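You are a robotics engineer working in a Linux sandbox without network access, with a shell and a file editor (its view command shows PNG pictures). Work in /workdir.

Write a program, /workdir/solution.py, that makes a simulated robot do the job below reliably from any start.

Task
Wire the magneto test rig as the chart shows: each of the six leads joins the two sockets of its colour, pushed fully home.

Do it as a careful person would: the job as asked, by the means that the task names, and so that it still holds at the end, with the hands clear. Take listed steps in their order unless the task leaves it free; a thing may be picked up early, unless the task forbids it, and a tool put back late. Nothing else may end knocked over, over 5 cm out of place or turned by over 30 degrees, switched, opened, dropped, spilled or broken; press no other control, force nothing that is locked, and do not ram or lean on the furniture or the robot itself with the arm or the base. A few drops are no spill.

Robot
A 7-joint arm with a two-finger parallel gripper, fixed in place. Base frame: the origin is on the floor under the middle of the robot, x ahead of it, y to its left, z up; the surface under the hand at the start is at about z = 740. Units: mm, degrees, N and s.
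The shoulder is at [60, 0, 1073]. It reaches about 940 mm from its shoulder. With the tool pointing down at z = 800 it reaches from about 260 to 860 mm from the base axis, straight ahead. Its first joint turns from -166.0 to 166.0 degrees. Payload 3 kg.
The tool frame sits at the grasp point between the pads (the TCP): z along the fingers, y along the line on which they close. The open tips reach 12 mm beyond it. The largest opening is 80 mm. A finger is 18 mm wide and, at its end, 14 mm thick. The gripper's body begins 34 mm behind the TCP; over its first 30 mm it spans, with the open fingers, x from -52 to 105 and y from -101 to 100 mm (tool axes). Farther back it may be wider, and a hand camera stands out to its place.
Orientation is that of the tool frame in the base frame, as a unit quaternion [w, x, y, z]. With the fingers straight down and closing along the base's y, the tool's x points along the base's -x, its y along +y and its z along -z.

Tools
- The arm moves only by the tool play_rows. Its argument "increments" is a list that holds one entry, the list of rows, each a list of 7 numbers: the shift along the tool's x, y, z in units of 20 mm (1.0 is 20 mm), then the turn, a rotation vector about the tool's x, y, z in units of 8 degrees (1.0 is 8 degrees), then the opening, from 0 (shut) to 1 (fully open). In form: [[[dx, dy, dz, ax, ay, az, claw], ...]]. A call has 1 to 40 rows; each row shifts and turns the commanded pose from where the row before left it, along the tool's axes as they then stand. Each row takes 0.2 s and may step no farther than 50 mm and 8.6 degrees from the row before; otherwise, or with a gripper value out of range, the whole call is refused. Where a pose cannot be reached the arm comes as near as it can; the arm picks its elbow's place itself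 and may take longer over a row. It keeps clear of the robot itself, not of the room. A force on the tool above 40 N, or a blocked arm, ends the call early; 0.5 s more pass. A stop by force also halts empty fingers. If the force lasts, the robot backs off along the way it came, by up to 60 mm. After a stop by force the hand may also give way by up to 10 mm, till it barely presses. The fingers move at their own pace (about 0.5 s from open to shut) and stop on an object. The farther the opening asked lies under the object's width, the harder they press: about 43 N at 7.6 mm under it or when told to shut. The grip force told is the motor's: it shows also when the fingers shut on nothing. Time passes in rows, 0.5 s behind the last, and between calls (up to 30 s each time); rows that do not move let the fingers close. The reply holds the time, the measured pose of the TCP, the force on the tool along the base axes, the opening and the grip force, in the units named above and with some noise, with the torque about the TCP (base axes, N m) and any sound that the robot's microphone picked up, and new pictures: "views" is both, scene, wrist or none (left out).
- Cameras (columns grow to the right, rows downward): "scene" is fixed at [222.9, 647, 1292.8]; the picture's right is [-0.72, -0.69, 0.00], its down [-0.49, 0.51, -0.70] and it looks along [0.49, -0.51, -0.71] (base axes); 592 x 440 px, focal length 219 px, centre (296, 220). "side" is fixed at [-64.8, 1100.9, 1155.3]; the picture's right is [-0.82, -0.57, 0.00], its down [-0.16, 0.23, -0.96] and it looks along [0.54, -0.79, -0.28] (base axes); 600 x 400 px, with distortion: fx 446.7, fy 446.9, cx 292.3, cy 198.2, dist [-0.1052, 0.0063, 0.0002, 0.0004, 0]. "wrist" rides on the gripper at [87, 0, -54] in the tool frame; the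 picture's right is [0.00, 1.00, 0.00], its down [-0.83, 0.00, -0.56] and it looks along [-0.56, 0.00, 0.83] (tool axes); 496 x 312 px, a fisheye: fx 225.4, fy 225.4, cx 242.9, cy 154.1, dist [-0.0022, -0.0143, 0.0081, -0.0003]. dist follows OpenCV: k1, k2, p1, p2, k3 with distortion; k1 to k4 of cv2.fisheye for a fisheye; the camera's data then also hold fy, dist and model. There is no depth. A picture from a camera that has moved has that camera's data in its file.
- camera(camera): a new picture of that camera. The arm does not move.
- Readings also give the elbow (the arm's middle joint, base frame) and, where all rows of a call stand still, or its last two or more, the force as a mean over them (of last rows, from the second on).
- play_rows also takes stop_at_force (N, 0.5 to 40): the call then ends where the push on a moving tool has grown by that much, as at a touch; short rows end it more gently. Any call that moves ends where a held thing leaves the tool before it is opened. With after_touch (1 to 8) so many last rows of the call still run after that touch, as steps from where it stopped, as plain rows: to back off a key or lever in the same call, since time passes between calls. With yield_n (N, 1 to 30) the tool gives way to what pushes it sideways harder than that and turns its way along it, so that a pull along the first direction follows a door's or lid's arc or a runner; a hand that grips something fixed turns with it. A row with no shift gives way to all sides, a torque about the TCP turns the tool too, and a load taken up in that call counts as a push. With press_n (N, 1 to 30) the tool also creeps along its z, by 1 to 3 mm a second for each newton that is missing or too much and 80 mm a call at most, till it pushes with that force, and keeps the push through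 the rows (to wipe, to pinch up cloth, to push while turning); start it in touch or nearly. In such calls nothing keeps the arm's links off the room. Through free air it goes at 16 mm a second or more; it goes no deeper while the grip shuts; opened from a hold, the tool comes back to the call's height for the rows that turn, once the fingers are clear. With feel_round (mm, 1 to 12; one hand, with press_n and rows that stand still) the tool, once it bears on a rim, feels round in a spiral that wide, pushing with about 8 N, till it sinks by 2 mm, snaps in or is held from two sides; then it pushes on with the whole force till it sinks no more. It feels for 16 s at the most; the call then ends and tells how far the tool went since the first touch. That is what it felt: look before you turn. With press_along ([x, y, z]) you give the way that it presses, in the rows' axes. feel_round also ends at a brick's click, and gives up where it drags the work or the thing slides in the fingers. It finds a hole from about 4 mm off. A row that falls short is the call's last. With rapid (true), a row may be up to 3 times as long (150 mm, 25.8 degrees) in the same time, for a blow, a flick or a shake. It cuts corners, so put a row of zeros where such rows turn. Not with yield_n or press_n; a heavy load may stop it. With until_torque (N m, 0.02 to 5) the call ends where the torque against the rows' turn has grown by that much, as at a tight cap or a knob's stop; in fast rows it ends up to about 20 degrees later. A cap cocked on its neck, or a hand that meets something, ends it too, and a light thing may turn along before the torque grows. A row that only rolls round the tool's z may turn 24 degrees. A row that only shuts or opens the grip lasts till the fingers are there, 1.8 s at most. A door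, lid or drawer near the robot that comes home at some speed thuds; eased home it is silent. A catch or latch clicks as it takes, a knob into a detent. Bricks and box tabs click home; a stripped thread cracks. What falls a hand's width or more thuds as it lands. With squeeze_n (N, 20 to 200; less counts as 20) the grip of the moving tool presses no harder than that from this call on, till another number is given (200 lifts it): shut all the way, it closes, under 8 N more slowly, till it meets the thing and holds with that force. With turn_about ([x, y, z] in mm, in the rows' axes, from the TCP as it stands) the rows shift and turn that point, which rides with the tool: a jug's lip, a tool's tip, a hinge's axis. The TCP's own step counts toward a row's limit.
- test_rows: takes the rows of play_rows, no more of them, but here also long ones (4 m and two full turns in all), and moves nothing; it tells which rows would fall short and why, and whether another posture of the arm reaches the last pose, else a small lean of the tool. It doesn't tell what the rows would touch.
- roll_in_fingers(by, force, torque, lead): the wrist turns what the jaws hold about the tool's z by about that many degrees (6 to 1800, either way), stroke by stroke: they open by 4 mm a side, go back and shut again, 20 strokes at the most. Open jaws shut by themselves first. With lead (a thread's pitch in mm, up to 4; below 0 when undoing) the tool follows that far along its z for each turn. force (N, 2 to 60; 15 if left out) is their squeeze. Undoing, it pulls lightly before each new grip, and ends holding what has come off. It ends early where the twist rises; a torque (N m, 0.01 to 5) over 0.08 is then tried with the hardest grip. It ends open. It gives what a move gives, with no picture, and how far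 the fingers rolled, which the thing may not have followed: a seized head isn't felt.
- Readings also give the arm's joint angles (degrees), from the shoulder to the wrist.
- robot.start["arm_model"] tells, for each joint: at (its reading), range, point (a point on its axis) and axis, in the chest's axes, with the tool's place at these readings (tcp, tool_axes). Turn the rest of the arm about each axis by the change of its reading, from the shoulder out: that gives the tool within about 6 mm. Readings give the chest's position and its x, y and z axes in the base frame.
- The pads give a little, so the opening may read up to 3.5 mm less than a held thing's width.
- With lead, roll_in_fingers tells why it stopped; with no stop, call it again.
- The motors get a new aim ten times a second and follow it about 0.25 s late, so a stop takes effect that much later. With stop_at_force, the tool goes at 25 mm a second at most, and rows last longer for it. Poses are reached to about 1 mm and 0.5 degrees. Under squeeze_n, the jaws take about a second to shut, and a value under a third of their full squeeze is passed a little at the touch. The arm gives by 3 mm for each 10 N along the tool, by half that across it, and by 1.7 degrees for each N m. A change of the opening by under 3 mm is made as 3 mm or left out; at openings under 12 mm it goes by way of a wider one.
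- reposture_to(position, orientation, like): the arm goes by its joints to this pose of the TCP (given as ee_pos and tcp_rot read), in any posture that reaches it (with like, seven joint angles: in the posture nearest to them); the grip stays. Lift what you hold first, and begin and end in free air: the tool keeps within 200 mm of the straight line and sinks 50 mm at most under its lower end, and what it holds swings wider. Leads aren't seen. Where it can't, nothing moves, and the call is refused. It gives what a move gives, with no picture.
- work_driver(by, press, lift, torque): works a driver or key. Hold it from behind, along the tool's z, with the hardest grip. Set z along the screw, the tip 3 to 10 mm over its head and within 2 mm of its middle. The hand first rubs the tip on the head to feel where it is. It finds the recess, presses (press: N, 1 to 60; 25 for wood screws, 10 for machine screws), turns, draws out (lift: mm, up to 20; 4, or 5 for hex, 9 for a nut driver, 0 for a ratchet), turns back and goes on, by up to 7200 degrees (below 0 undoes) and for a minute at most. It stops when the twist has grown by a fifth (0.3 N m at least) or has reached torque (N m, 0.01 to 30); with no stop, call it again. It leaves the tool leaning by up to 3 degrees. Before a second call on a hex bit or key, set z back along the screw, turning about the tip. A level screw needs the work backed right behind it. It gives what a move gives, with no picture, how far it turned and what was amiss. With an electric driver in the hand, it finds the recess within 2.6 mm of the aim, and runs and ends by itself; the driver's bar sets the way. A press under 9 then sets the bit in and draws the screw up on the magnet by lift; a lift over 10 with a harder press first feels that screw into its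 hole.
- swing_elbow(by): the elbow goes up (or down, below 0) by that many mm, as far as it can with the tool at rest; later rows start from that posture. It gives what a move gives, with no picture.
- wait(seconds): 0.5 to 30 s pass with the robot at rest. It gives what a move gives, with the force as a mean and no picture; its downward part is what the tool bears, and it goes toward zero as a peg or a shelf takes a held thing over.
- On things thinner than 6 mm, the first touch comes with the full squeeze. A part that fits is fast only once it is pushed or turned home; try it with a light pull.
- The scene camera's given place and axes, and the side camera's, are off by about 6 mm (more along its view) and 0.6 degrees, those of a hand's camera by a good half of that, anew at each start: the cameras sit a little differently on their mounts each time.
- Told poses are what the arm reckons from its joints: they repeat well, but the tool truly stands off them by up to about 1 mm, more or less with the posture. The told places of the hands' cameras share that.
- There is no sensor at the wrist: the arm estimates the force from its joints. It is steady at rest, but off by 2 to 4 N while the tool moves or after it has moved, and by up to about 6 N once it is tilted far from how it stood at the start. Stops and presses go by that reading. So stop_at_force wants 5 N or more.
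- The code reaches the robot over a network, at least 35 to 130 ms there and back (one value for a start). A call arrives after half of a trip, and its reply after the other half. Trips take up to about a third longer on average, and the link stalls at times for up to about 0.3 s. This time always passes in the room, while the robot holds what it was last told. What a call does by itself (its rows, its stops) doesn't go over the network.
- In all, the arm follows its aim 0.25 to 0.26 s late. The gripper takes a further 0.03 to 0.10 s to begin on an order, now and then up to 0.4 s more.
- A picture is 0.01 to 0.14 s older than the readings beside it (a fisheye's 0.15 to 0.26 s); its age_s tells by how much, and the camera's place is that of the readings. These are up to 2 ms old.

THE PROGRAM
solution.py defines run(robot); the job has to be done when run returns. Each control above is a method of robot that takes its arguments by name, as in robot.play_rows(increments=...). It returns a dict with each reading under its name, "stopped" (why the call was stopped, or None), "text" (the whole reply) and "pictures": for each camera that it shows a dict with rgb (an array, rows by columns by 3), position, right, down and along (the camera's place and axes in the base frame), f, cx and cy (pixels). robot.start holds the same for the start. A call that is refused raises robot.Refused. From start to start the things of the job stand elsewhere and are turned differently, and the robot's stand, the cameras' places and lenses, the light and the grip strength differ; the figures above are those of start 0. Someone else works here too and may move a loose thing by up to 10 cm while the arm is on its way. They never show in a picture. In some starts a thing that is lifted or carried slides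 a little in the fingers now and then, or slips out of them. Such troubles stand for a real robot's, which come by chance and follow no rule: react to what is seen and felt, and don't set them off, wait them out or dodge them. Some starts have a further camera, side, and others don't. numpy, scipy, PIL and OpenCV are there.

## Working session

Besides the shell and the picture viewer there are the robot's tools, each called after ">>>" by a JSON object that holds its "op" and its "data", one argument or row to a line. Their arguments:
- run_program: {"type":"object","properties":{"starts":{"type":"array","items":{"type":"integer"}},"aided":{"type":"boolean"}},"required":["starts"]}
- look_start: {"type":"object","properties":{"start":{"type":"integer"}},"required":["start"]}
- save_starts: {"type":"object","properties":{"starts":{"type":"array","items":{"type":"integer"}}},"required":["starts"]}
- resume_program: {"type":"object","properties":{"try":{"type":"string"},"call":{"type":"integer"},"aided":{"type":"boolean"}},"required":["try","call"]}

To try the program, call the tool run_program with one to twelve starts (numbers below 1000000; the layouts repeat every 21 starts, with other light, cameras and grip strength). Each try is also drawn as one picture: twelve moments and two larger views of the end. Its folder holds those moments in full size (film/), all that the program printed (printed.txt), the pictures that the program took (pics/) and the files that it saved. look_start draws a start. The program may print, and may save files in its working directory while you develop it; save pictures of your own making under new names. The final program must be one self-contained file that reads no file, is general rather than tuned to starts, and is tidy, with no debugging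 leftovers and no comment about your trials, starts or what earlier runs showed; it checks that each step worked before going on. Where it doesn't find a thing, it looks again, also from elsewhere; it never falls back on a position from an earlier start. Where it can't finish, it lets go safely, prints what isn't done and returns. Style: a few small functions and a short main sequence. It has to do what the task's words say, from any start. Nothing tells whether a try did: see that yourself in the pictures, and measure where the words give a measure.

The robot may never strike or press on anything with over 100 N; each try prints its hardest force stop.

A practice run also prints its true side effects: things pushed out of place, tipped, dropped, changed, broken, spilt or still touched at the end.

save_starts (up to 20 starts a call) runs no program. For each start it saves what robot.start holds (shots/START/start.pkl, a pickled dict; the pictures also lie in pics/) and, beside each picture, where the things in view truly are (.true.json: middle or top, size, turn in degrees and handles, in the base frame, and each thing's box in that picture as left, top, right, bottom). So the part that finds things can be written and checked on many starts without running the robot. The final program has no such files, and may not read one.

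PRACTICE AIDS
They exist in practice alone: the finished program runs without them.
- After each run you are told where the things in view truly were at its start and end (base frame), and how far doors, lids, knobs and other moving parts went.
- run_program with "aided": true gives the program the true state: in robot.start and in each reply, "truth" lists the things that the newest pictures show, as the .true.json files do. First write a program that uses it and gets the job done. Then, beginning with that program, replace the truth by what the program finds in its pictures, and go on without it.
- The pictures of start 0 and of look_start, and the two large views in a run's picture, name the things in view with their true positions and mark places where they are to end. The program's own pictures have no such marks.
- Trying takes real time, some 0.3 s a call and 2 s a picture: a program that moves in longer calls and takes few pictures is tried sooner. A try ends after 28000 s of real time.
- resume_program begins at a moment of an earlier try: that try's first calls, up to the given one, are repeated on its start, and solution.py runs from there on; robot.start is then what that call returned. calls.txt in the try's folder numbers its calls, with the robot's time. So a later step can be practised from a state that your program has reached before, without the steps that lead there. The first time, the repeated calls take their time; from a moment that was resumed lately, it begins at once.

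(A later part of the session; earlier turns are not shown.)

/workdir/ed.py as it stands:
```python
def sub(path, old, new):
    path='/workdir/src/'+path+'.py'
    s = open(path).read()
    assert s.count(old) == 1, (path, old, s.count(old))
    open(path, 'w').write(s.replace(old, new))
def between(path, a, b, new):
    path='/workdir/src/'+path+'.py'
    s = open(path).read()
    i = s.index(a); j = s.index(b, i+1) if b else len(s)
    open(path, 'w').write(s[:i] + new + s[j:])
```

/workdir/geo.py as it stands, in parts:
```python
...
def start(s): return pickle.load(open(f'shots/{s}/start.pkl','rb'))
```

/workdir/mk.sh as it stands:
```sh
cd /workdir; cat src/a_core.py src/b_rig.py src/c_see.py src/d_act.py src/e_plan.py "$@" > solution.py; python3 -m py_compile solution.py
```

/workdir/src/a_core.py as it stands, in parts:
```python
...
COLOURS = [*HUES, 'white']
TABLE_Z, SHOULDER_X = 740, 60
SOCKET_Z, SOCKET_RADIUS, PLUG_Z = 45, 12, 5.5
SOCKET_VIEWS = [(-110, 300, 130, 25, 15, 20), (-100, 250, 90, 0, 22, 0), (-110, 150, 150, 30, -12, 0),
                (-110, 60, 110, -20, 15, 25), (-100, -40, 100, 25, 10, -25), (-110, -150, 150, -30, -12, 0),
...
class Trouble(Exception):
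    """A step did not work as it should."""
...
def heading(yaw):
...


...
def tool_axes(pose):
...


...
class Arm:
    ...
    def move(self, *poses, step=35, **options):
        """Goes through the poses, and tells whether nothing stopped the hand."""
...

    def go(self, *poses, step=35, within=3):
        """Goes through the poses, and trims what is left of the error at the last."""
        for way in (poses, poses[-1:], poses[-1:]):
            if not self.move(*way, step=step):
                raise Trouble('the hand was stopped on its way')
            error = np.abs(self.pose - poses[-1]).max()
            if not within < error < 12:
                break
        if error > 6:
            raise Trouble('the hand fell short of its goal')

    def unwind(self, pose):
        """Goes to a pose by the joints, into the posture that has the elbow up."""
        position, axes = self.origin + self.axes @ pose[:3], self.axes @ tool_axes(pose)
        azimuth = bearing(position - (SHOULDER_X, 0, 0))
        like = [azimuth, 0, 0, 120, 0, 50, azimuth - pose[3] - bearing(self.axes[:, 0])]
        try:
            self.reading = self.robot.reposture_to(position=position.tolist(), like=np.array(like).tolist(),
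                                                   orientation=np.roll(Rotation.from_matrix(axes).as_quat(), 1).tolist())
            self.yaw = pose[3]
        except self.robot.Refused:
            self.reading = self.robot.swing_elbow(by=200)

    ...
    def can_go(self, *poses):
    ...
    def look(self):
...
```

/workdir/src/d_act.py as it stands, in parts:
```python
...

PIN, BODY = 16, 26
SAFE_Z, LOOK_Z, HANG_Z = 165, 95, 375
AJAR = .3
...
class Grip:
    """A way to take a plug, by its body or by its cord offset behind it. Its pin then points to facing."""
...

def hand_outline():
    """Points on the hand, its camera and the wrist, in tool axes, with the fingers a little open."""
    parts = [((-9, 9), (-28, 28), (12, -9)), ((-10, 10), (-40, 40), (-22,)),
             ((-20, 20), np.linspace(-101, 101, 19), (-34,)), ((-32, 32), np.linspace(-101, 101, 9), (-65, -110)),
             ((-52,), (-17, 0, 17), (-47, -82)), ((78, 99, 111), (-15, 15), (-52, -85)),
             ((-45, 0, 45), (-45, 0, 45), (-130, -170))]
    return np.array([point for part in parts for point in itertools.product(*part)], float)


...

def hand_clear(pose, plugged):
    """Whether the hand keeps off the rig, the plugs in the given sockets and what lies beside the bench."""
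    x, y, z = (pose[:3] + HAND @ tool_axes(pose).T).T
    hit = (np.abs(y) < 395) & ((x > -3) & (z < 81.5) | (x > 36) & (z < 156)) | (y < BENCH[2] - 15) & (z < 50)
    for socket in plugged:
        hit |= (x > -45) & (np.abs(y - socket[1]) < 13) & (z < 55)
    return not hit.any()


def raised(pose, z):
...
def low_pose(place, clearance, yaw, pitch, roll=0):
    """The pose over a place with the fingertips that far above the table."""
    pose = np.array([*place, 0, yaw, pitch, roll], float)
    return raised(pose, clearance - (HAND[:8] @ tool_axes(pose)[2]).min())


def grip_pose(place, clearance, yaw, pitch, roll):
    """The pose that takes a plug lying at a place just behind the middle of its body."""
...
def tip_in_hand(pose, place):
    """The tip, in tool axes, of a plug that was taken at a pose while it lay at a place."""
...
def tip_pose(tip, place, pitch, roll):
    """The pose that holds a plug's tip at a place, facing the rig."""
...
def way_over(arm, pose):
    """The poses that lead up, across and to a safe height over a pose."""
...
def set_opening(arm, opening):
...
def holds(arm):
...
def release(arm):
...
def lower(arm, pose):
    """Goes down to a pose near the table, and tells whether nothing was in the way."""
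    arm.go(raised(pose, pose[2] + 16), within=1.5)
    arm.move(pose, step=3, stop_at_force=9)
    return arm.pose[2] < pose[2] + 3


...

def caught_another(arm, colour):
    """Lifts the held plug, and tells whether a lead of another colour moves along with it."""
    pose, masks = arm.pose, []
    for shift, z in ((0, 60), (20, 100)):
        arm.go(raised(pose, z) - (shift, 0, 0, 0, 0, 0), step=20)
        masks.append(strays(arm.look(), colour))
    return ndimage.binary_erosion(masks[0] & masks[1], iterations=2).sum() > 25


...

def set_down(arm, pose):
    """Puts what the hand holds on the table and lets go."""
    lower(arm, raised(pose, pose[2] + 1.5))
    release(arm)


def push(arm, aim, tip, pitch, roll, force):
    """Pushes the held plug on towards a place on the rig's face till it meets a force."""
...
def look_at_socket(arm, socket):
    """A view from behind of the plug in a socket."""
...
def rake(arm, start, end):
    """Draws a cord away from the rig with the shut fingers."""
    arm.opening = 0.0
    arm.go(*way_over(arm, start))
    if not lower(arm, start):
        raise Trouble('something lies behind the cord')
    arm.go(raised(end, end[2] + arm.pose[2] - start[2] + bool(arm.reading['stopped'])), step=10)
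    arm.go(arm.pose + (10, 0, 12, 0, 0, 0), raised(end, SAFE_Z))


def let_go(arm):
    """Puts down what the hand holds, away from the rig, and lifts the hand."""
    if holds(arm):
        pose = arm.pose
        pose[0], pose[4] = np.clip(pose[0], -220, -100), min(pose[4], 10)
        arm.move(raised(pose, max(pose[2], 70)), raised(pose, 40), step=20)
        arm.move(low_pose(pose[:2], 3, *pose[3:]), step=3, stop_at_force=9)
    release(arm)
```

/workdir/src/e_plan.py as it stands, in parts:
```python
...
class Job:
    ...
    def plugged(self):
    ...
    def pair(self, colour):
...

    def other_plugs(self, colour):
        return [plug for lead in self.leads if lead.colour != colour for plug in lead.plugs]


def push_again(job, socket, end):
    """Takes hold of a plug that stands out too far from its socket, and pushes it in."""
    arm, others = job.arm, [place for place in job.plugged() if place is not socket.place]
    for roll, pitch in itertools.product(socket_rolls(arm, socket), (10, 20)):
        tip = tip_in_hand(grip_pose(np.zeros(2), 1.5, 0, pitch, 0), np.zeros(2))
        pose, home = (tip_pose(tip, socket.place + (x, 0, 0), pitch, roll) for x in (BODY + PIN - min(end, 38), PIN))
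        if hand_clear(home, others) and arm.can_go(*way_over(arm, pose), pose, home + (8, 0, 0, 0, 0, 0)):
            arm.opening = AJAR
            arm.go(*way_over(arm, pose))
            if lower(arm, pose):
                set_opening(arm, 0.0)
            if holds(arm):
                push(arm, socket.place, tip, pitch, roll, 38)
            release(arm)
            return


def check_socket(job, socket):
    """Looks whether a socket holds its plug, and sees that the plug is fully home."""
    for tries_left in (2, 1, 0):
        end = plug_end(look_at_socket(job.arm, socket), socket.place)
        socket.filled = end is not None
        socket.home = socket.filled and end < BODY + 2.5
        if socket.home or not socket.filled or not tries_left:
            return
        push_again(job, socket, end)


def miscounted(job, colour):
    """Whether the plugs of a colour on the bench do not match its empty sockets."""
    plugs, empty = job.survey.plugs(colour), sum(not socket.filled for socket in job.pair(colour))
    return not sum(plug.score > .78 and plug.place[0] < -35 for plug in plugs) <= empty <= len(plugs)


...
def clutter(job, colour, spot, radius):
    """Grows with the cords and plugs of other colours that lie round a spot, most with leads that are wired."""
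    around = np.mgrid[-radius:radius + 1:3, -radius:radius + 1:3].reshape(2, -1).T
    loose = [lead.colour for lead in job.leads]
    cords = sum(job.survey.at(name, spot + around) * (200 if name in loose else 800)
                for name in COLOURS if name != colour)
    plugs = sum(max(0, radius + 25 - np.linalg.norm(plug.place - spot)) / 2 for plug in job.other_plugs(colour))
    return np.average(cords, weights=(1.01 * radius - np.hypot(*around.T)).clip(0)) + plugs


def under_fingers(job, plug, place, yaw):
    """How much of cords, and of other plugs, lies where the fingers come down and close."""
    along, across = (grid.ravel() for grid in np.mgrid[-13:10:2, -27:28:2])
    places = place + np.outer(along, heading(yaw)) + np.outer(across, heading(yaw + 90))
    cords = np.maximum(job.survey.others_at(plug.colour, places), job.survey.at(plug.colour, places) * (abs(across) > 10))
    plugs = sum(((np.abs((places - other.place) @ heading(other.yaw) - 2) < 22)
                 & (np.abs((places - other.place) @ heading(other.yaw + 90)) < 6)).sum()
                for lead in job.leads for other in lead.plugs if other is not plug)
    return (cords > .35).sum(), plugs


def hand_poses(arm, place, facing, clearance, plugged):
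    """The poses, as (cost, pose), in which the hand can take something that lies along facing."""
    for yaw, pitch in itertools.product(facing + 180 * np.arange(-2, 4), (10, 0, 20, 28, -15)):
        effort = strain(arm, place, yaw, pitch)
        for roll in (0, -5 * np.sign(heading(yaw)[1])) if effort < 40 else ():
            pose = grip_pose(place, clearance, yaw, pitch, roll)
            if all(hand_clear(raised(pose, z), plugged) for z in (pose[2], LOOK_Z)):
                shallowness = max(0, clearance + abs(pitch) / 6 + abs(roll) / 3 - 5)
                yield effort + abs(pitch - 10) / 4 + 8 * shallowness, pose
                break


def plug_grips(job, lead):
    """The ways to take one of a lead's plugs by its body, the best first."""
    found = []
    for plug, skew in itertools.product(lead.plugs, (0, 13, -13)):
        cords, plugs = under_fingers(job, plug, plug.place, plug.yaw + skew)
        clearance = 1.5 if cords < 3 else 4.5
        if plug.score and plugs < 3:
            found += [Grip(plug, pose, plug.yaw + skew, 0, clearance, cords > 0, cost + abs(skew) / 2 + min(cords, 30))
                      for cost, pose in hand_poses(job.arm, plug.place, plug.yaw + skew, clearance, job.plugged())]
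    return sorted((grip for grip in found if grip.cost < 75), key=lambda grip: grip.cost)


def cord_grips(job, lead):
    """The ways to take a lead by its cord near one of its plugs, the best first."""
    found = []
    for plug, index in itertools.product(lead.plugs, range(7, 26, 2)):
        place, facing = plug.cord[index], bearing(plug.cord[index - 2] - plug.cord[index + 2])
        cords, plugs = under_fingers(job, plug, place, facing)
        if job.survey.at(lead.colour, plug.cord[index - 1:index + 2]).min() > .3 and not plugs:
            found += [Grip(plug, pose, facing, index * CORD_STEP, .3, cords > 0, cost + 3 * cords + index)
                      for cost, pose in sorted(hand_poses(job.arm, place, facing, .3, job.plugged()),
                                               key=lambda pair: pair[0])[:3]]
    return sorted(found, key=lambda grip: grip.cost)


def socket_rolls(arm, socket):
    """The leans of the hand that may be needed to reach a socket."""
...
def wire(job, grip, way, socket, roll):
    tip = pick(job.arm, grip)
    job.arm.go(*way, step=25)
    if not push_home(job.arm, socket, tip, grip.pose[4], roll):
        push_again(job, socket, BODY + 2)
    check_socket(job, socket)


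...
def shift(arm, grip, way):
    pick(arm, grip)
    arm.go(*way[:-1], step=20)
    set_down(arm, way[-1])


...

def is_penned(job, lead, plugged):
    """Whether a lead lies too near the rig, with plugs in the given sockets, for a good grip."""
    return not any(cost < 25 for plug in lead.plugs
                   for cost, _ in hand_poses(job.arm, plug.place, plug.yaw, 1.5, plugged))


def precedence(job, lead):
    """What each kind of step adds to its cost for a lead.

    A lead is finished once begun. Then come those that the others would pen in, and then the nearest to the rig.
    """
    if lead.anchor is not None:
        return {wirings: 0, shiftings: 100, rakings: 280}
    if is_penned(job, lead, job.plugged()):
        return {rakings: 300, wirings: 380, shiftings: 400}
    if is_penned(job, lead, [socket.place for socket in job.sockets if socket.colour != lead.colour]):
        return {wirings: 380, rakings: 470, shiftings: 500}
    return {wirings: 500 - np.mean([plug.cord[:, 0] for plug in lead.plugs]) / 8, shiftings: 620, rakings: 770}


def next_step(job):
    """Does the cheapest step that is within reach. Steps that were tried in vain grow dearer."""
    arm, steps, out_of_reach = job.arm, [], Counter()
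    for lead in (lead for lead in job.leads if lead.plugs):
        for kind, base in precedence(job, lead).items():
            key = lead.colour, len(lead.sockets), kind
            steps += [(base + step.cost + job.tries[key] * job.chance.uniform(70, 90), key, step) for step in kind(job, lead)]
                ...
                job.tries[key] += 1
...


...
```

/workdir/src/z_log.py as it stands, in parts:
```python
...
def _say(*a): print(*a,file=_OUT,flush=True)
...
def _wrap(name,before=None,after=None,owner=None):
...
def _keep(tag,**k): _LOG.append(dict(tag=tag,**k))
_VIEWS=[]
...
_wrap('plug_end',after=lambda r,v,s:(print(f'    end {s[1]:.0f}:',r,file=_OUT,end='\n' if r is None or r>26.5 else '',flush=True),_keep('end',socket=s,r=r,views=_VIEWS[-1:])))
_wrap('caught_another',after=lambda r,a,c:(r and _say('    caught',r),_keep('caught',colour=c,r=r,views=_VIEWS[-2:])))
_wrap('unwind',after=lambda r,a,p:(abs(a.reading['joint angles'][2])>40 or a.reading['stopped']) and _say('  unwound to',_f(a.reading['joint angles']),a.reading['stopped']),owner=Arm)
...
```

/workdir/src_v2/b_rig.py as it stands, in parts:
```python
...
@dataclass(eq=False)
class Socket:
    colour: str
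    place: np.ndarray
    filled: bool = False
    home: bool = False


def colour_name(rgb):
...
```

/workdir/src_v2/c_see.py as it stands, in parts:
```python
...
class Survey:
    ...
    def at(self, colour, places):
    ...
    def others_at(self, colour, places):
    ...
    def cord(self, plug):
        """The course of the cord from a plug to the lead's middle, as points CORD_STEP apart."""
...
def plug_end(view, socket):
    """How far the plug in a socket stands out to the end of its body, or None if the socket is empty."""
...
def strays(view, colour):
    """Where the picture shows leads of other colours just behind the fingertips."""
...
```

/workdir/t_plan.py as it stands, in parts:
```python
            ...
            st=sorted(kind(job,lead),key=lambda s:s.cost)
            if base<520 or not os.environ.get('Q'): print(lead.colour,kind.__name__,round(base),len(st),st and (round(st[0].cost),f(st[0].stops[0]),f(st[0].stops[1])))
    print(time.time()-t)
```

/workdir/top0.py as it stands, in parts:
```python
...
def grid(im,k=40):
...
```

```bash
cd /workdir && python3 - <<'EOF'
from ed import *
sub('a_core','''    def go(self, *poses, step=35, within=3):
        """Goes through the poses, and trims what is left of the error at the last."""
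        for way in (poses, poses[-1:], poses[-1:]):
            if not self.move(*way, step=step):
''','''    def go(self, *poses, within=3, **options):
        """Goes through the poses, and trims what is left of the error at the last."""
        for way in (poses, poses[-1:], poses[-1:]):
            if not self.move(*way, **options):
''')
sub('a_core','''    def unwind(self, pose):''','''    def ease(self, *poses, within=3):
        """Goes slowly through the poses, and no farther than the hand meets with a pull or a push."""
        self.go(*poses, within=within, step=15, stop_at_force=15)

    def unwind(self, pose):''')
sub('b_rig','''    home: bool = False
''','''    home: bool = False
    seat: float = BODY
''')
sub('b_rig','''class Socket:
''','''class Socket:
    """A socket. Its seat is how far its plug was seen to stand out when it had just been pushed home."""
''')
sub('d_act','PIN, BODY = 16, 26\n','')
sub('a_core','SOCKET_Z, SOCKET_RADIUS, PLUG_Z = 45, 12, 5.5\n','SOCKET_Z, SOCKET_RADIUS = 45, 12\nPIN, BODY, PLUG_Z = 16, 26, 5.5\n')
between('d_act','def hand_outline','def hand_clear','''def corners(*parts):
    return np.array([point for part in parts for point in itertools.product(*part)], float)


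# Points on the fingers, when a little open or less, and on the hand, its camera and the wrist, in tool axes.
FINGERS = corners(((-9, 9), np.linspace(-28, 28, 5), (12, -9)), ((-10, 10), np.linspace(-40, 40, 5), (-22,)))
HAND = np.vstack([FINGERS, corners(
    ((-20, 20), np.linspace(-101, 101, 19), (-34,)), ((-32, 32), np.linspace(-101, 101, 9), (-65, -110)),
    ((-52,), (-17, 0, 17), (-47, -82)), ((78, 99, 111), (-15, 0, 15), (-52, -85)),
    ((-45, 0, 45), (-45, 0, 45), (-130, -170)))])


''')
sub('d_act','(HAND[:8] @ tool_axes(pose)[2])','(FINGERS @ tool_axes(pose)[2])')
sub('d_act','    arm.go(raised(pose, pose[2] + 16), within=1.5)\n','    arm.ease(raised(pose, pose[2] + 16), within=1.5)\n')
between('d_act','def caught_another','def set_down','''def lift_clear(arm, grip):
    """Lifts the held lead a little, and tells whether no other lead comes up with it."""
    pose, masks = arm.pose, []
    for shift, z in ((0, 60), (20, 100)):
        if not arm.move(raised(pose, z) - (shift, 0, 0, 0, 0, 0), step=10, stop_at_force=10):
            return False
        masks.append(strays(arm.look(), grip.plug.colour))
    return grip.offset > 0 or ndimage.binary_erosion(masks[0] & masks[1], iterations=2).sum() <= 25


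def pick(arm, grip):
    """Takes hold of a lead. For a plug's body, returns the place of the plug's tip in tool axes."""
    aim, least, most = (aim_at_cord, 1, 5) if grip.offset else (aim_at_plug, 9.5, 12.5)
    arm.go(*way_over(arm, grip.pose), raised(grip.pose, LOOK_Z))
    pose, place = aim(arm, grip)
    arm.opening = AJAR
    if not lower(arm, pose):
        raise Trouble(f'something lies beside the {grip.plug.colour} lead')
    set_opening(arm, 0.0)
    if not least < arm.gap < most:
        release(arm)
        raise Trouble(f'the {grip.plug.colour} lead was not gripped well')
    pose = arm.pose
    if grip.cluttered and not lift_clear(arm, grip):
        set_down(arm, pose)
        raise Trouble(f'another lead came up with the {grip.plug.colour} one')
    return tip_in_hand(pose, place)


''')
sub('d_act',"    arm.go(raised(end, end[2] + arm.pose[2] - start[2] + bool(arm.reading['stopped'])), step=10)\n    arm.go(arm.pose + (10, 0, 12, 0, 0, 0), raised(end, SAFE_Z))\n",
 "    arm.ease(raised(end, end[2] + arm.pose[2] - start[2] + bool(arm.reading['stopped'])))\n    arm.ease(arm.pose + (10, 0, 12, 0, 0, 0), raised(end, 80))\n")
between('d_act','def let_go',None,'''def let_go(arm):
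    """Puts down what the hand holds, away from the rig, and lifts the hand."""
    if holds(arm):
        pose = arm.pose
        pose[0], pose[4] = np.clip(pose[0], -220, -150), min(pose[4], 10)
        arm.move(raised(pose, max(pose[2], 70)), step=15, stop_at_force=15)
        arm.move(low_pose(arm.pose[:2], 3, *pose[3:]), step=5, stop_at_force=9)
    release(arm)


''')

between('e_plan','def check_socket','def miscounted','''def check_socket(job, socket, pushed=False):
    """Looks whether a socket holds its plug, and sees that the plug is fully home."""
    for tries_left in (2, 1, 0):
        end = plug_end(look_at_socket(job.arm, socket), socket.place)
        socket.filled = end is not None
        if socket.filled and pushed:
            socket.seat = min(end, BODY + (2 if job.arm.snapped else .5))
        socket.home = socket.filled and end <= socket.seat + 2
        if socket.home or not socket.filled or not tries_left:
            return
        pushed = push_again(job, socket, end)


''')
between('e_plan','def push_again','def check_socket','''def push_again(job, socket, end):
    """Takes hold of a plug that stands out too far from its socket and pushes it. Tells whether it could."""
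    arm, others = job.arm, [place for place in job.plugged() if place is not socket.place]
    for roll, pitch in itertools.product(socket_rolls(arm, socket), (10, 20)):
        tip = tip_in_hand(grip_pose(np.zeros(2), 1.5, 0, pitch, 0), np.zeros(2))
        pose, home = (tip_pose(tip, socket.place + (x, 0, 0), pitch, roll) for x in (BODY + PIN - min(end, 38), PIN))
        if hand_clear(home, others) and arm.can_go(*way_over(arm, pose), pose, home + (8, 0, 0, 0, 0, 0)):
            arm.opening, arm.snapped = AJAR, False
            arm.go(*way_over(arm, pose))
            if lower(arm, pose):
                set_opening(arm, 0.0)
            held = holds(arm)
            if held:
                push(arm, socket.place, tip, pitch, roll, 38)
            release(arm)
            return held
    return False


''')
sub('e_plan','''    job.arm.go(*way, step=25)
''','''    job.arm.ease(*way[:2], within=6)
    job.arm.go(*way[2:], step=25)
''')
sub('e_plan','''        push_again(job, socket, BODY + 2)
    check_socket(job, socket)
''','''        push_again(job, socket, BODY + 2)
    check_socket(job, socket, pushed=True)
''')
sub('e_plan',"    arm.go(*way[:-1], step=20)\n","    arm.ease(*way[:-1])\n")
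sub('e_plan','''    def other_plugs(self, colour):''','''    def wired(self):
        return [colour for colour in COLOURS if all(socket.filled for socket in self.pair(colour))]

    def other_plugs(self, colour):''')
sub('e_plan','''    loose = [lead.colour for lead in job.leads]
    cords = sum(job.survey.at(name, spot + around) * (200 if name in loose else 800)
''','''    cords = sum(job.survey.at(name, spot + around) * (800 if name in job.wired() else 200)
''')
between('e_plan','def under_fingers','def hand_poses','''def under_fingers(job, plug, place, yaw):
    """How much of cords, of wired leads and of other plugs lies where the fingers come down and close."""
    along, across = (grid.ravel() for grid in np.mgrid[-13:10:2, -27:28:2])
    places = place + np.outer(along, heading(yaw)) + np.outer(across, heading(yaw + 90))
    own = job.survey.at(plug.colour, places) * (abs(across) > 10)
    cords = np.maximum(job.survey.others_at(plug.colour, places), own)
    wired = sum((job.survey.at(colour, place + 1.25 * (places - place)) > .25).sum() for colour in job.wired())
    plugs = sum(((np.abs((places - other.place) @ heading(other.yaw) - 2) < 22)
                 & (np.abs((places - other.place) @ heading(other.yaw + 90)) < 6)).sum()
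                for lead in job.leads for other in lead.plugs if other is not plug)
    return (cords > .35).sum(), wired, plugs


''')
sub('e_plan','''        cords, plugs = under_fingers(job, plug, plug.place, plug.yaw + skew)
        clearance = 1.5 if cords < 3 else 4.5
        if plug.score and plugs < 3:
            found += [Grip(plug, pose, plug.yaw + skew, 0, clearance, cords > 0, cost + abs(skew) / 2 + min(cords, 30))
''','''        cords, wired, plugs = under_fingers(job, plug, plug.place, plug.yaw + skew)
        clearance, trouble = 1.5 if cords < 3 else 4.5, abs(skew) / 2 + min(cords, 30) + 2 * wired
        if plug.score and plugs < 3:
            found += [Grip(plug, pose, plug.yaw + skew, 0, clearance, cords + wired > 0, cost + trouble)
''')
sub('e_plan','''        cords, plugs = under_fingers(job, plug, place, facing)
''','''        cords, wired, plugs = under_fingers(job, plug, place, facing)
''')
sub('e_plan',"cords > 0, cost + 3 * cords + index)","cords + wired > 0, cost + 3 * (cords + wired) + index)")
between('e_plan','def precedence','def next_step','''def harm(job, lead):
    """Grows with the other leads whose handy plugs would lie under a lead's loop once it is wired."""
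    low, high = sorted(socket.place[1] for socket in job.pair(lead.colour))
    total = 0
    for other in (other for other in job.leads if other is not lead and other.plugs):
        buried = [plug.place[0] > .35 * (high - low) - 195 and low - 35 < plug.place[1] < high + 35
                  for plug in handy_plugs(job, other, job.plugged()) or other.plugs]
        total += 130 * all(buried) + 15 * any(buried)
    return total


def precedence(job, lead):
    """What each kind of step adds to its cost for a lead.

    A lead is finished once begun. Then come those that the rig or the other leads' plugs would pen in,
    and then those that lie nearest to it and bury no other.
    """
    if lead.anchor is not None:
        return {wirings: 0, shiftings: 100, rakings: 280}
    if not handy_plugs(job, lead, job.plugged()):
        return {rakings: 300, wirings: 380, shiftings: 400}
    if not handy_plugs(job, lead, [socket.place for socket in job.sockets if socket.colour != lead.colour]):
        return {wirings: 380 + harm(job, lead), rakings: 470, shiftings: 500}
    distance = -np.mean([plug.cord[:, 0] for plug in lead.plugs])
    return {wirings: 480 + distance / 4 + min(harm(job, lead), 150), shiftings: 680, rakings: 800}


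''')
between('e_plan','def is_penned','def harm','''def handy_plugs(job, lead, plugged):
    """The plugs of a lead that lie far enough from the rig, with plugs in the given sockets, for a good grip."""
    return [plug for plug in lead.plugs
            if any(cost < 25 for cost, _ in hand_poses(job.arm, plug.place, plug.yaw, 1.5, plugged))]


''')
sub('z_log',"_wrap('caught_another',after=lambda r,a,c:(r and _say('    caught',r),_keep('caught',colour=c,r=r,views=_VIEWS[-2:])))","_wrap('lift_clear',after=lambda r,a,g:(r or _say('    caught'),_keep('caught',colour=g.plug.colour,r=not r,views=_VIEWS[-2:])))")
EOF
sed -i 's/if base<520/if base<660/' t_plan.py
sh mk.sh src/z_log.py && for a in "026_start22 0" "026_start22 10" "026_start28 1" "026_start28 3" "026_start28 11" "026_start19 1" "026_start19 9" "018_start10 5" "018_start10 14" "026_start32 10"; do echo "-- $a"; Q=1 python3 t_plan.py $a | grep -v '^[0-9]'; done
```

```text
-- 026_start22 0
red wirings 524 128 (2, [-222, 138, 15, 256, 10, 0], [-10, 78, 54, 0, 10, 0])
orange wirings 492 64 (33, [-70, 419, 17, 96, 10, -5], [-10, 345, 56, 0, 10, 0])
yellow wirings 522 80 (11, [-185, -496, 15, -96, 10, 0], [-10, -26, 54, 0, 10, 0])
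green wirings 551 96 (4, [-224, -54, 15, 88, 10, 0], [-9, -148, 54, 0, 10, 0])
blue wirings 502 108 (23, [-106, 28, 17, 264, 10, 5], [-10, 26, 57, 0, 10, 0])
white wirings 514 104 (4, [-128, -324, 15, -88, 10, 0], [-10, -345, 55, 0, 10, 0])
-- 026_start22 10
orange wirings 492 64 (35, [-71, 420, 17, 96, 10, -5], [-10, 345, 56, 0, 10, 0])
-- 026_start28 1
orange wirings 515 128 (43, [-140, 120, 16, -107, 0, 0], [-8, 345, 56, 0, 0, 0])
yellow wirings 543 108 (10, [-209, -71, 15, 68, 10, 0], [-10, -26, 54, 0, 10, 0])
green wirings 537 108 (7, [-178, -322, 15, -76, 10, 0], [-10, -78, 54, 0, 10, 0])
blue wirings 498 84 (1, [-127, 397, 15, 116, 10, 0], [-10, 26, 54, 0, 10, 0])
white wirings 514 252 (6, [-158, -31, 15, 76, 10, 0], [-10, -345, 55, 0, 10, 0])
-- 026_start28 3
orange wirings 515 0 []
yellow wirings 543 108 (10, [-209, -71, 15, 68, 10, 0], [-10, -26, 54, 0, 10, 0])
green wirings 537 108 (8, [-178, -322, 15, -76, 10, 0], [-10, -78, 54, 0, 10, 0])
white wirings 514 252 (6, [-157, -31, 15, 76, 10, 0], [-10, -345, 55, 0, 10, 0])
-- 026_start28 11
orange wirings 501 0 []
-- 026_start19 1
orange wirings 515 372 (18, [-161, 246, 16, 76, 20, 0], [-12, 346, 55, 0, 20, 0])
yellow wirings 530 112 (0, [-136, -258, 15, -88, 10, 0], [-10, -26, 54, 0, 10, 0])
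green wirings 515 20 (41, [-120, 35, 18, 125, 10, 0], [-10, -78, 57, 0, 10, 0])
blue wirings 659 264 (79, [-143, 111, 18, -64, 10, 0], [-10, 200, 57, 0, 10, 0])
white wirings 519 64 (0, [-89, -429, 17, -88, 10, 5], [-10, -345, 57, 0, 10, 0])
-- 026_start19 9
yellow wirings 515 0 []
green wirings 501 0 []
-- 018_start10 5
red wirings 530 128 (9, [-239, 159, 15, 256, 10, 0], [-10, 78, 54, 0, 10, 0])
yellow wirings 534 80 (2, [-232, 21, 15, 96, 10, 0], [-9, -200, 54, 0, 10, 0])
blue wirings 502 96 (55, [-160, 377, 16, 120, 0, 0], [-8, 26, 56, 0, 0, 0])
white wirings 0 9 (2, [-154, -96, 15, 92, 10, 0], [-9, -252, 54, 0, 10, 0])
white shiftings 100 682 (10, [-154, -96, 15, 92, 10, 0], [-150, -150, 15, 120, 10, 0])
white rakings 280 51 (2, [-135, -145, 15, 0, 12, 0], [-213, -145, 14, 0, 5, 0])
-- 018_start10 14
blue wirings 0 0 []
blue shiftings 100 0 []
blue rakings 280 51 (2, [-75, -4, 15, 0, 12, 0], [-160, -4, 14, 0, 5, 0])
-- 026_start32 10
orange wirings 510 0 []
blue wirings 515 0 []
white wirings 0 10 (36, [-153, -99, 15, 88, 10, 0], [-10, -252, 54, 0, 10, 0])
white shiftings 100 659 (21, [-153, -156, 14, -90, 10, 0], [-117, -207, 14, -60, 10, 0])
white rakings 280 51 (2, [-137, -148, 15, 0, 12, 0], [-212, -148, 14, 0, 5, 0])
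```

```bash
cd /workdir && ls && wc -l src/*.py solution.py && cat mk.sh tq.sh
```

```text
__pycache__
ba0.py
ba1.py
base.py
cal0.pkl
col0.py
dev.py
ed.py
geo.py
hand0.py
land.py
lay.py
mk.sh
pics
res.py
rig0.py
rigs.pkl
runs
shots
show.py
sol_016.py
sol_018.py
sol_026.py
solution.py
src
src_v1
src_v2
start0
t_7.py
t_end.py
t_in.py
t_mos.py
t_par.py
t_plan.py
t_rig.py
t_x.py
tile.py
top0.py
tq.sh
tr.py
tr.sh
v
   188 src/a_core.py
   159 src/b_rig.py
   145 src/c_see.py
   270 src/d_act.py
   368 src/e_plan.py
     8 src/z_exp.py
    68 src/z_log.py
     7 src/z_res.py
  1198 solution.py
  2411 total
cd /workdir; cat src/a_core.py src/b_rig.py src/c_see.py src/d_act.py src/e_plan.py "$@" > solution.py; python3 -m py_compile solution.py
# only the unusual lines of a trace
for r in "$@"; do echo "== $r"; sed -e 's/    end -\?[0-9]*: 2[0-6]\.[0-9]*//g' runs/$r/trace.txt | awk '/^S[0-9]/{s=$1; if ($0 ~ /\?/) q=q" "s; next} /^  wire/{w=$0; next} /^  pick/{p=$0; if ($0 !~ /off 0/) print s,p; next} /snap \| stop/{next} /^cal/{print;next} /^ *$/{next} {if (w!="") {print s,w,p; w=""}; print s,$0} END{print "low score:",q}' | cut -c1-170; done
```

```bash
cd /workdir && cat src/a_core.py src/b_rig.py
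```

```text
"""Wires the magneto test rig: each lead goes into the two sockets of its colour.

Once the rig is found, all places are in its frame: the origin lies on the table under the middle
of the row of sockets, x points into the boxes, y to the left and z up. A pose of the hand is
(x, y, z, yaw, pitch, roll): yaw is where the side without the camera faces, pitch leans the
fingers that way and roll leans them to the left of it. Units are mm, degrees and N.
"""
import functools
import itertools
from collections import Counter
from dataclasses import dataclass

import cv2
import numpy as np
from scipy import ndimage
from scipy.optimize import least_squares
from scipy.spatial.transform import Rotation

HUES = {'red': 2, 'orange': 23, 'yellow': 47, 'green': 136, 'blue': 221}
COLOURS = [*HUES, 'white']

TABLE_Z, SHOULDER_X = 740, 60
SOCKET_Z, SOCKET_RADIUS = 45, 12
PIN, BODY, PLUG_Z = 16, 26, 5.5
SOCKET_VIEWS = [(-110, 300, 130, 25, 15, 20), (-100, 250, 90, 0, 22, 0), (-110, 150, 150, 30, -12, 0),
                (-110, 60, 110, -20, 15, 25), (-100, -40, 100, 25, 10, -25), (-110, -150, 150, -30, -12, 0),
                (-100, -270, 90, 0, 22, 0), (-110, -300, 130, -25, 15, -20)]


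class Trouble(Exception):
    """A step did not work as it should."""


# ---------------------------------------------------------------- geometry and the arm

def heading(yaw):
    return np.array([np.cos(np.radians(yaw)), np.sin(np.radians(yaw))])


def bearing(vector):
    return np.degrees(np.arctan2(vector[1], vector[0]))


def wrapped(angle):
    return (angle + 180) % 360 - 180


def tool_axes(pose):
    yaw, pitch, roll = pose[3:]
    return Rotation.from_euler('ZXY', [yaw, roll, -pitch], degrees=True).as_matrix() * [-1, 1, -1]


def rows_through(start, poses, opening, step, turn):
    """Rows of play_rows that lead from the pose start through the poses."""
    rows, here = [], np.array(start, float)
    for goal in np.array(poses, float):
        gap = goal - here
        count = int(max(np.linalg.norm(gap[:3]) / step, np.abs(gap[3:]).sum() / turn)) + 1
        for pose in np.linspace(here, goal, count + 1)[1:]:
            axes = tool_axes(here)
            twist = Rotation.from_matrix(axes.T @ tool_axes(pose)).as_rotvec(degrees=True)
            rows.append([*((pose - here)[:3] @ axes / 20).tolist(), *(twist / 8).tolist(), opening])
            here = pose
    return rows


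class View:
    """A picture of the wrist camera, with the camera's place and axes."""

    def __init__(self, picture, place, axes):
        self.picture, self.place, self.axes = picture, place, axes
        self.rgb = picture['rgb'].astype(np.float32)
        self.focal = np.array([picture['f'], picture['fy']])
        self.centre = np.array([picture['cx'], picture['cy']])

    def remounted(self, mount):
        """The same picture from a camera shifted by mount[:3] and turned by mount[3:]."""
        turn = Rotation.from_rotvec(mount[3:], degrees=True).as_matrix()
        return View(self.picture, self.place + mount[:3] @ self.axes, turn.T @ self.axes)

    def pixels(self, points):
        local = (points - self.place) @ self.axes.T
        off_axis = np.hypot(local[..., :1], local[..., 1:2]) + 1e-9
        angle = np.arctan2(off_axis, local[..., 2:])
        bent = angle * np.polyval([*self.picture['dist'][::-1], 1], angle ** 2)
        return local[..., :2] * bent / off_axis * self.focal + self.centre

    def ray(self, pixel):
        flat = cv2.fisheye.undistortPoints(((pixel - self.centre) / self.focal).reshape(1, 1, 2),
                                           np.eye(3), np.array(self.picture['dist'], float))
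        ray = np.append(flat, 1) @ self.axes
        return ray / np.linalg.norm(ray)

    def colours(self, points):
        """What the picture shows at a grid of points."""
        pixels = self.pixels(points).astype(np.float32)
        return cv2.remap(self.rgb, pixels[..., 0], pixels[..., 1], cv2.INTER_CUBIC).clip(1, 255)


class Arm:
    """The robot, worked in a level frame of choice."""

    def __init__(self, robot):
        self.robot, self.reading = robot, robot.start
        self.origin, self.axes = np.array([0., 0, TABLE_Z]), np.eye(3)
        self.mount = np.zeros(6)
        self.opening, self.yaw, self.snapped = 1.0, 0.0, False

    def shift_frame(self, origin, yaw):
        self.origin = self.origin + self.axes @ origin
        self.axes = self.axes @ Rotation.from_euler('z', yaw, degrees=True).as_matrix()
        self.yaw -= yaw

    def local(self, point):
        return (np.array(point, float) - self.origin) @ self.axes

    @property
    def pose(self):
        """The measured pose. Its yaw counts whole turns of the wrist."""
        axes = Rotation.from_quat(np.roll(self.reading['tcp_rot'], -1)).as_matrix()
        yaw, roll, pitch = Rotation.from_matrix(self.axes.T @ axes * [-1, 1, -1]).as_euler('ZXY', degrees=True)
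        return np.array([*self.local(self.reading['ee_pos']), self.yaw + wrapped(yaw - self.yaw), -pitch, roll])

    @property
    def gap(self):
        return self.reading['finger_gap']

    def play(self, rows, **options):
        """Plays rows, and tells whether they ran to their end."""
        for first in range(0, len(rows), 20):
            self.reading = self.robot.play_rows(increments=[rows[first:first + 20]], **options)
            self.yaw = self.pose[3]
            self.snapped |= 'snap' in str(self.reading.get('heard'))
            if self.reading['stopped']:
                return False
        return True

    def rest(self, count=2):
        return [[0, 0, 0, 0, 0, 0, self.opening]] * count

    def move(self, *poses, step=35, **options):
        """Goes through the poses, and tells whether nothing stopped the hand."""
        return self.play(rows_through(self.pose, poses, self.opening, step, 8) + self.rest(), **options)

    def go(self, *poses, within=3, **options):
        """Goes through the poses, and trims what is left of the error at the last."""
        for way in (poses, poses[-1:], poses[-1:]):
            if not self.move(*way, **options):
                raise Trouble('the hand was stopped on its way')
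            error = np.abs(self.pose - poses[-1]).max()
            if not within < error < 12:
                break
        if error > 6:
            raise Trouble('the hand fell short of its goal')

    def ease(self, *poses, within=3):
        """Goes slowly through the poses, and no farther than the hand meets with a pull or a push."""
        self.go(*poses, within=within, step=15, stop_at_force=15)

    def unwind(self, pose):
        """Goes to a pose by the joints, into the posture that has the elbow up."""
        position, axes = self.origin + self.axes @ pose[:3], self.axes @ tool_axes(pose)
        azimuth = bearing(position - (SHOULDER_X, 0, 0))
        like = [azimuth, 0, 0, 120, 0, 50, azimuth - pose[3] - bearing(self.axes[:, 0])]
        try:
            self.reading = self.robot.reposture_to(position=position.tolist(), like=np.array(like).tolist(),
                                                   orientation=np.roll(Rotation.from_matrix(axes).as_quat(), 1).tolist())
            self.yaw = pose[3]
        except self.robot.Refused:
            self.reading = self.robot.swing_elbow(by=200)

    @property
    def shoulder(self):
        return self.local([SHOULDER_X, 0, 0])[:2]

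    def can_go(self, *poses):
        rows = rows_through(self.pose, poses, self.opening, 150, 40)
        try:
            return 'every row is in reach' in self.robot.test_rows(increments=[rows])['text']
        except self.robot.Refused:
            return False

    def look(self):
        picture = self.robot.camera(camera='wrist')['pictures']['wrist']
        axes = np.array([picture['right'], picture['down'], picture['along']]) @ self.axes
        return View(picture, self.local(picture['position']), axes).remounted(self.mount)


# ---------------------------------------------------------------- the rig

@dataclass(eq=False)
class Socket:
    """A socket. Its seat is how far its plug was seen to stand out when it had just been pushed home."""
    colour: str
    place: np.ndarray
    filled: bool = False
    home: bool = False
    seat: float = BODY


def colour_name(rgb):
    hue, saturation, _ = cv2.cvtColor(np.float32([[rgb]]) / 255, cv2.COLOR_RGB2HSV)[0, 0]
    return 'white' if saturation < .33 else min(HUES, key=lambda name: abs(wrapped(hue - HUES[name])))


def round_spots(view):
    """Colour and place of the spots on a dark ground that have a socket's size if at its height."""
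    value = cv2.GaussianBlur(view.rgb.max(-1), (0, 0), .7) + 5
    ground = cv2.morphologyEx(cv2.blur(value, (3, 3)), cv2.MORPH_OPEN, np.ones((21, 21)))
    spots = []
    bright = (value > 1.7 * ground) & (2 * value > ground + ndimage.maximum_filter(value, 7))
    _, labels, stats, centres = cv2.connectedComponentsWithStats(bright.astype(np.uint8))
    for label in np.flatnonzero((stats[:, 4] > 15) & (stats[:, 4] > .45 * stats[:, 2:4].max(1) ** 2 * .8)):
        ray = view.ray(centres[label])
        distance = (SOCKET_Z - view.place[2]) / min(ray[2], -.01)
        if .5 < np.sqrt(stats[label, 4] / np.pi) * distance / view.focal[0] / SOCKET_RADIUS < 1.15:
            colour = colour_name(np.median(view.rgb[labels == label], 0))
            spots.append((colour, (view.place + distance * ray)[:2]))
    return spots


def socket_row(view):
    """The longest straight row of coloured spots: the spots, and the yaw that faces them."""
    spots = round_spots(view)
    places = np.array([place for _, place in spots])
    best, best_score = ([], 0), 0
    for a, b in itertools.combinations(places, 2):
        yaw = bearing(a - b) + 90
        if (a - view.place[:2]) @ heading(yaw) < 0:
            yaw += 180
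        off = np.abs((places - a) @ heading(yaw))
        row = [spot for spot, far in zip(spots, off) if far < 8]
        score = len({name for name, _ in row}) + sum(name != 'white' for name, _ in row) - off[off < 8].mean() / 8
        if score > best_score:
            best, best_score = (row, wrapped(yaw)), score
    return best


def face_rig(arm):
    """Looks round for the row of sockets and sets the arm's frame roughly on it."""
    for height, yaw in itertools.product((300, 230), (25, -20, 65, -60, 105)):
        pose = [*(350 * heading(yaw) + (SHOULDER_X, 0)), height, yaw, 5, 0]
        if not arm.can_go(pose):
            continue
        arm.go(pose)
        row, facing = socket_row(arm.look())
        if len(row) >= 8 and len({name for name, _ in row}) >= 5:
            middle = np.mean([place for name, place in row], 0)
            arm.shift_frame([*middle, 0], facing)
            return
    raise Trouble('the rig was not found')


def on_face(y, z):
    y, z = np.broadcast_arrays(y, z)
    return np.stack([np.zeros(y.shape), y, z], -1)


def rim_centre(view, y, z):
    """The centre of the bright disc near (y, z) on the rig's face, or None if it has no clean rim."""
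    angles = np.linspace(0, 2 * np.pi, 48, endpoint=False)
    spokes = np.stack([np.cos(angles), np.sin(angles), np.ones(48)], 1)
    radii = np.arange(-4, 4, .2) + SOCKET_RADIUS
    for _ in range(2):
        value = view.colours(on_face(y + spokes[:, :1] * radii, z + spokes[:, 1:2] * radii)).max(-1)
        inner, outer = value[:, :5].mean(1, keepdims=True), value[:, -5:].mean(1, keepdims=True)
        if (inner < 1.3 * outer).any():
            return None
        rim = radii[0] + .2 * ((value - outer) / (inner - outer)).clip(0, 1).sum(1)
        fit = np.linalg.lstsq(spokes, rim, rcond=None)[0]
        y, z = y + fit[0], z + fit[1]
    return on_face(y, z) if (rim - spokes @ fit).std() < .5 else None


def seen_sockets(view):
    """Colour and centre of the sockets that a view shows well."""
    y, z = np.meshgrid(np.arange(-260, 260.) + view.place[1], np.arange(-30, 31.) + SOCKET_Z)
    face = view.colours(on_face(y, z))
    radius = np.hypot(*np.mgrid[-17:18, -17:18])
    disc, ring = (radius > 4) & (radius < 11), (radius > 13) & (radius < 17)
    score = cv2.filter2D(np.log(face.max(-1)), -1, disc / disc.sum() - ring / ring.sum())
    found = []
    for row, column in np.argwhere((score == ndimage.maximum_filter(score, 35)) & (score > .4)):
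        centre = rim_centre(view, y[row, column], z[row, column])
        if centre is not None and abs(centre[2] - SOCKET_Z) < 13:
            inside = np.abs(np.hypot(y - centre[1], z - centre[2]) - 7.5) < 2
            found.append((colour_name(np.median(face[inside], 0)), centre))
    return found


def two_groups(sightings):
    """The sightings that belong to the two places along the row at which most of them gather."""
    groups = []
    for _ in range(2):
        y = np.array([centre[1] for centre, _ in sightings])
        apart = np.abs(y - y[:, None])
        if not len(y) or (apart < 20).sum(1).max() < 2:
            return None
        apart = apart[(apart < 20).sum(1).argmax()]
        groups.append([sighting for sighting, far in zip(sightings, apart) if far < 30])
        sightings = [sighting for sighting, far in zip(sightings, apart) if far > 45]
    return groups


def adjust(views):
    """Fits the error of the camera's mount and the sockets' places, two to a colour, to the views."""
    seen = [(name, centre, view) for view in views for name, centre in seen_sockets(view)]
    pairs = [two_groups([sighting[1:] for sighting in seen if sighting[0] == colour]) for colour in COLOURS]
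    if None in pairs:
        return None
    groups = sum(pairs, [])

    def misfit(values):
        places = values[6:].reshape(-1, 3)
        moved = {view: view.remounted(values[:6]) for view in views}
        line = np.polyfit(places[:, 1], places[:, ::2], 1)
        return np.concatenate([moved[view].pixels(place) - view.pixels(centre)
                               for place, group in zip(places, groups) for centre, view in group]
                              + [.3 * (places[:, ::2] - places[:, 1:2] * line[0] - line[1]).ravel(),
                                 values[:6] * [.03, .03, .03, .3, .3, .3]])

    first = np.concatenate([np.zeros(6)] + [group[0][0] for group in groups])
    fit = least_squares(misfit, first, loss='soft_l1', f_scale=.3)
    return (fit.x[:6], fit.x[6:].reshape(-1, 3)) if np.percentile(np.abs(fit.fun), 90) < 1 else None


def measure_sockets(arm):
    """Measures the sockets from many sides, and sets the arm's frame and the camera's mount by them."""
    views = []
    for shift in (0, 90, -90):
        for x, y, *rest in SOCKET_VIEWS:
            poses = ([x, (y + shift) * share, *rest] for share in (1, .8, .6, .4))
            pose = next((pose for pose in poses if arm.can_go(pose)), None)
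            if pose:
                arm.go(pose)
                views.append(arm.look())
        result = adjust(views)
        if result:
            arm.mount, places = result
            middle = places.mean(0) - (0, 0, SOCKET_Z)
            yaw = bearing(places[places[:, 1].argmax()] - places[places[:, 1].argmin()]) - 90
            arm.shift_frame(middle, yaw)
            places = Rotation.from_euler('z', -yaw, degrees=True).apply(places - middle)
            return [Socket(colour, place) for colour, place in zip(np.repeat(COLOURS, 2).tolist(), places)]
    raise Trouble('two sockets of each colour were not found')
```

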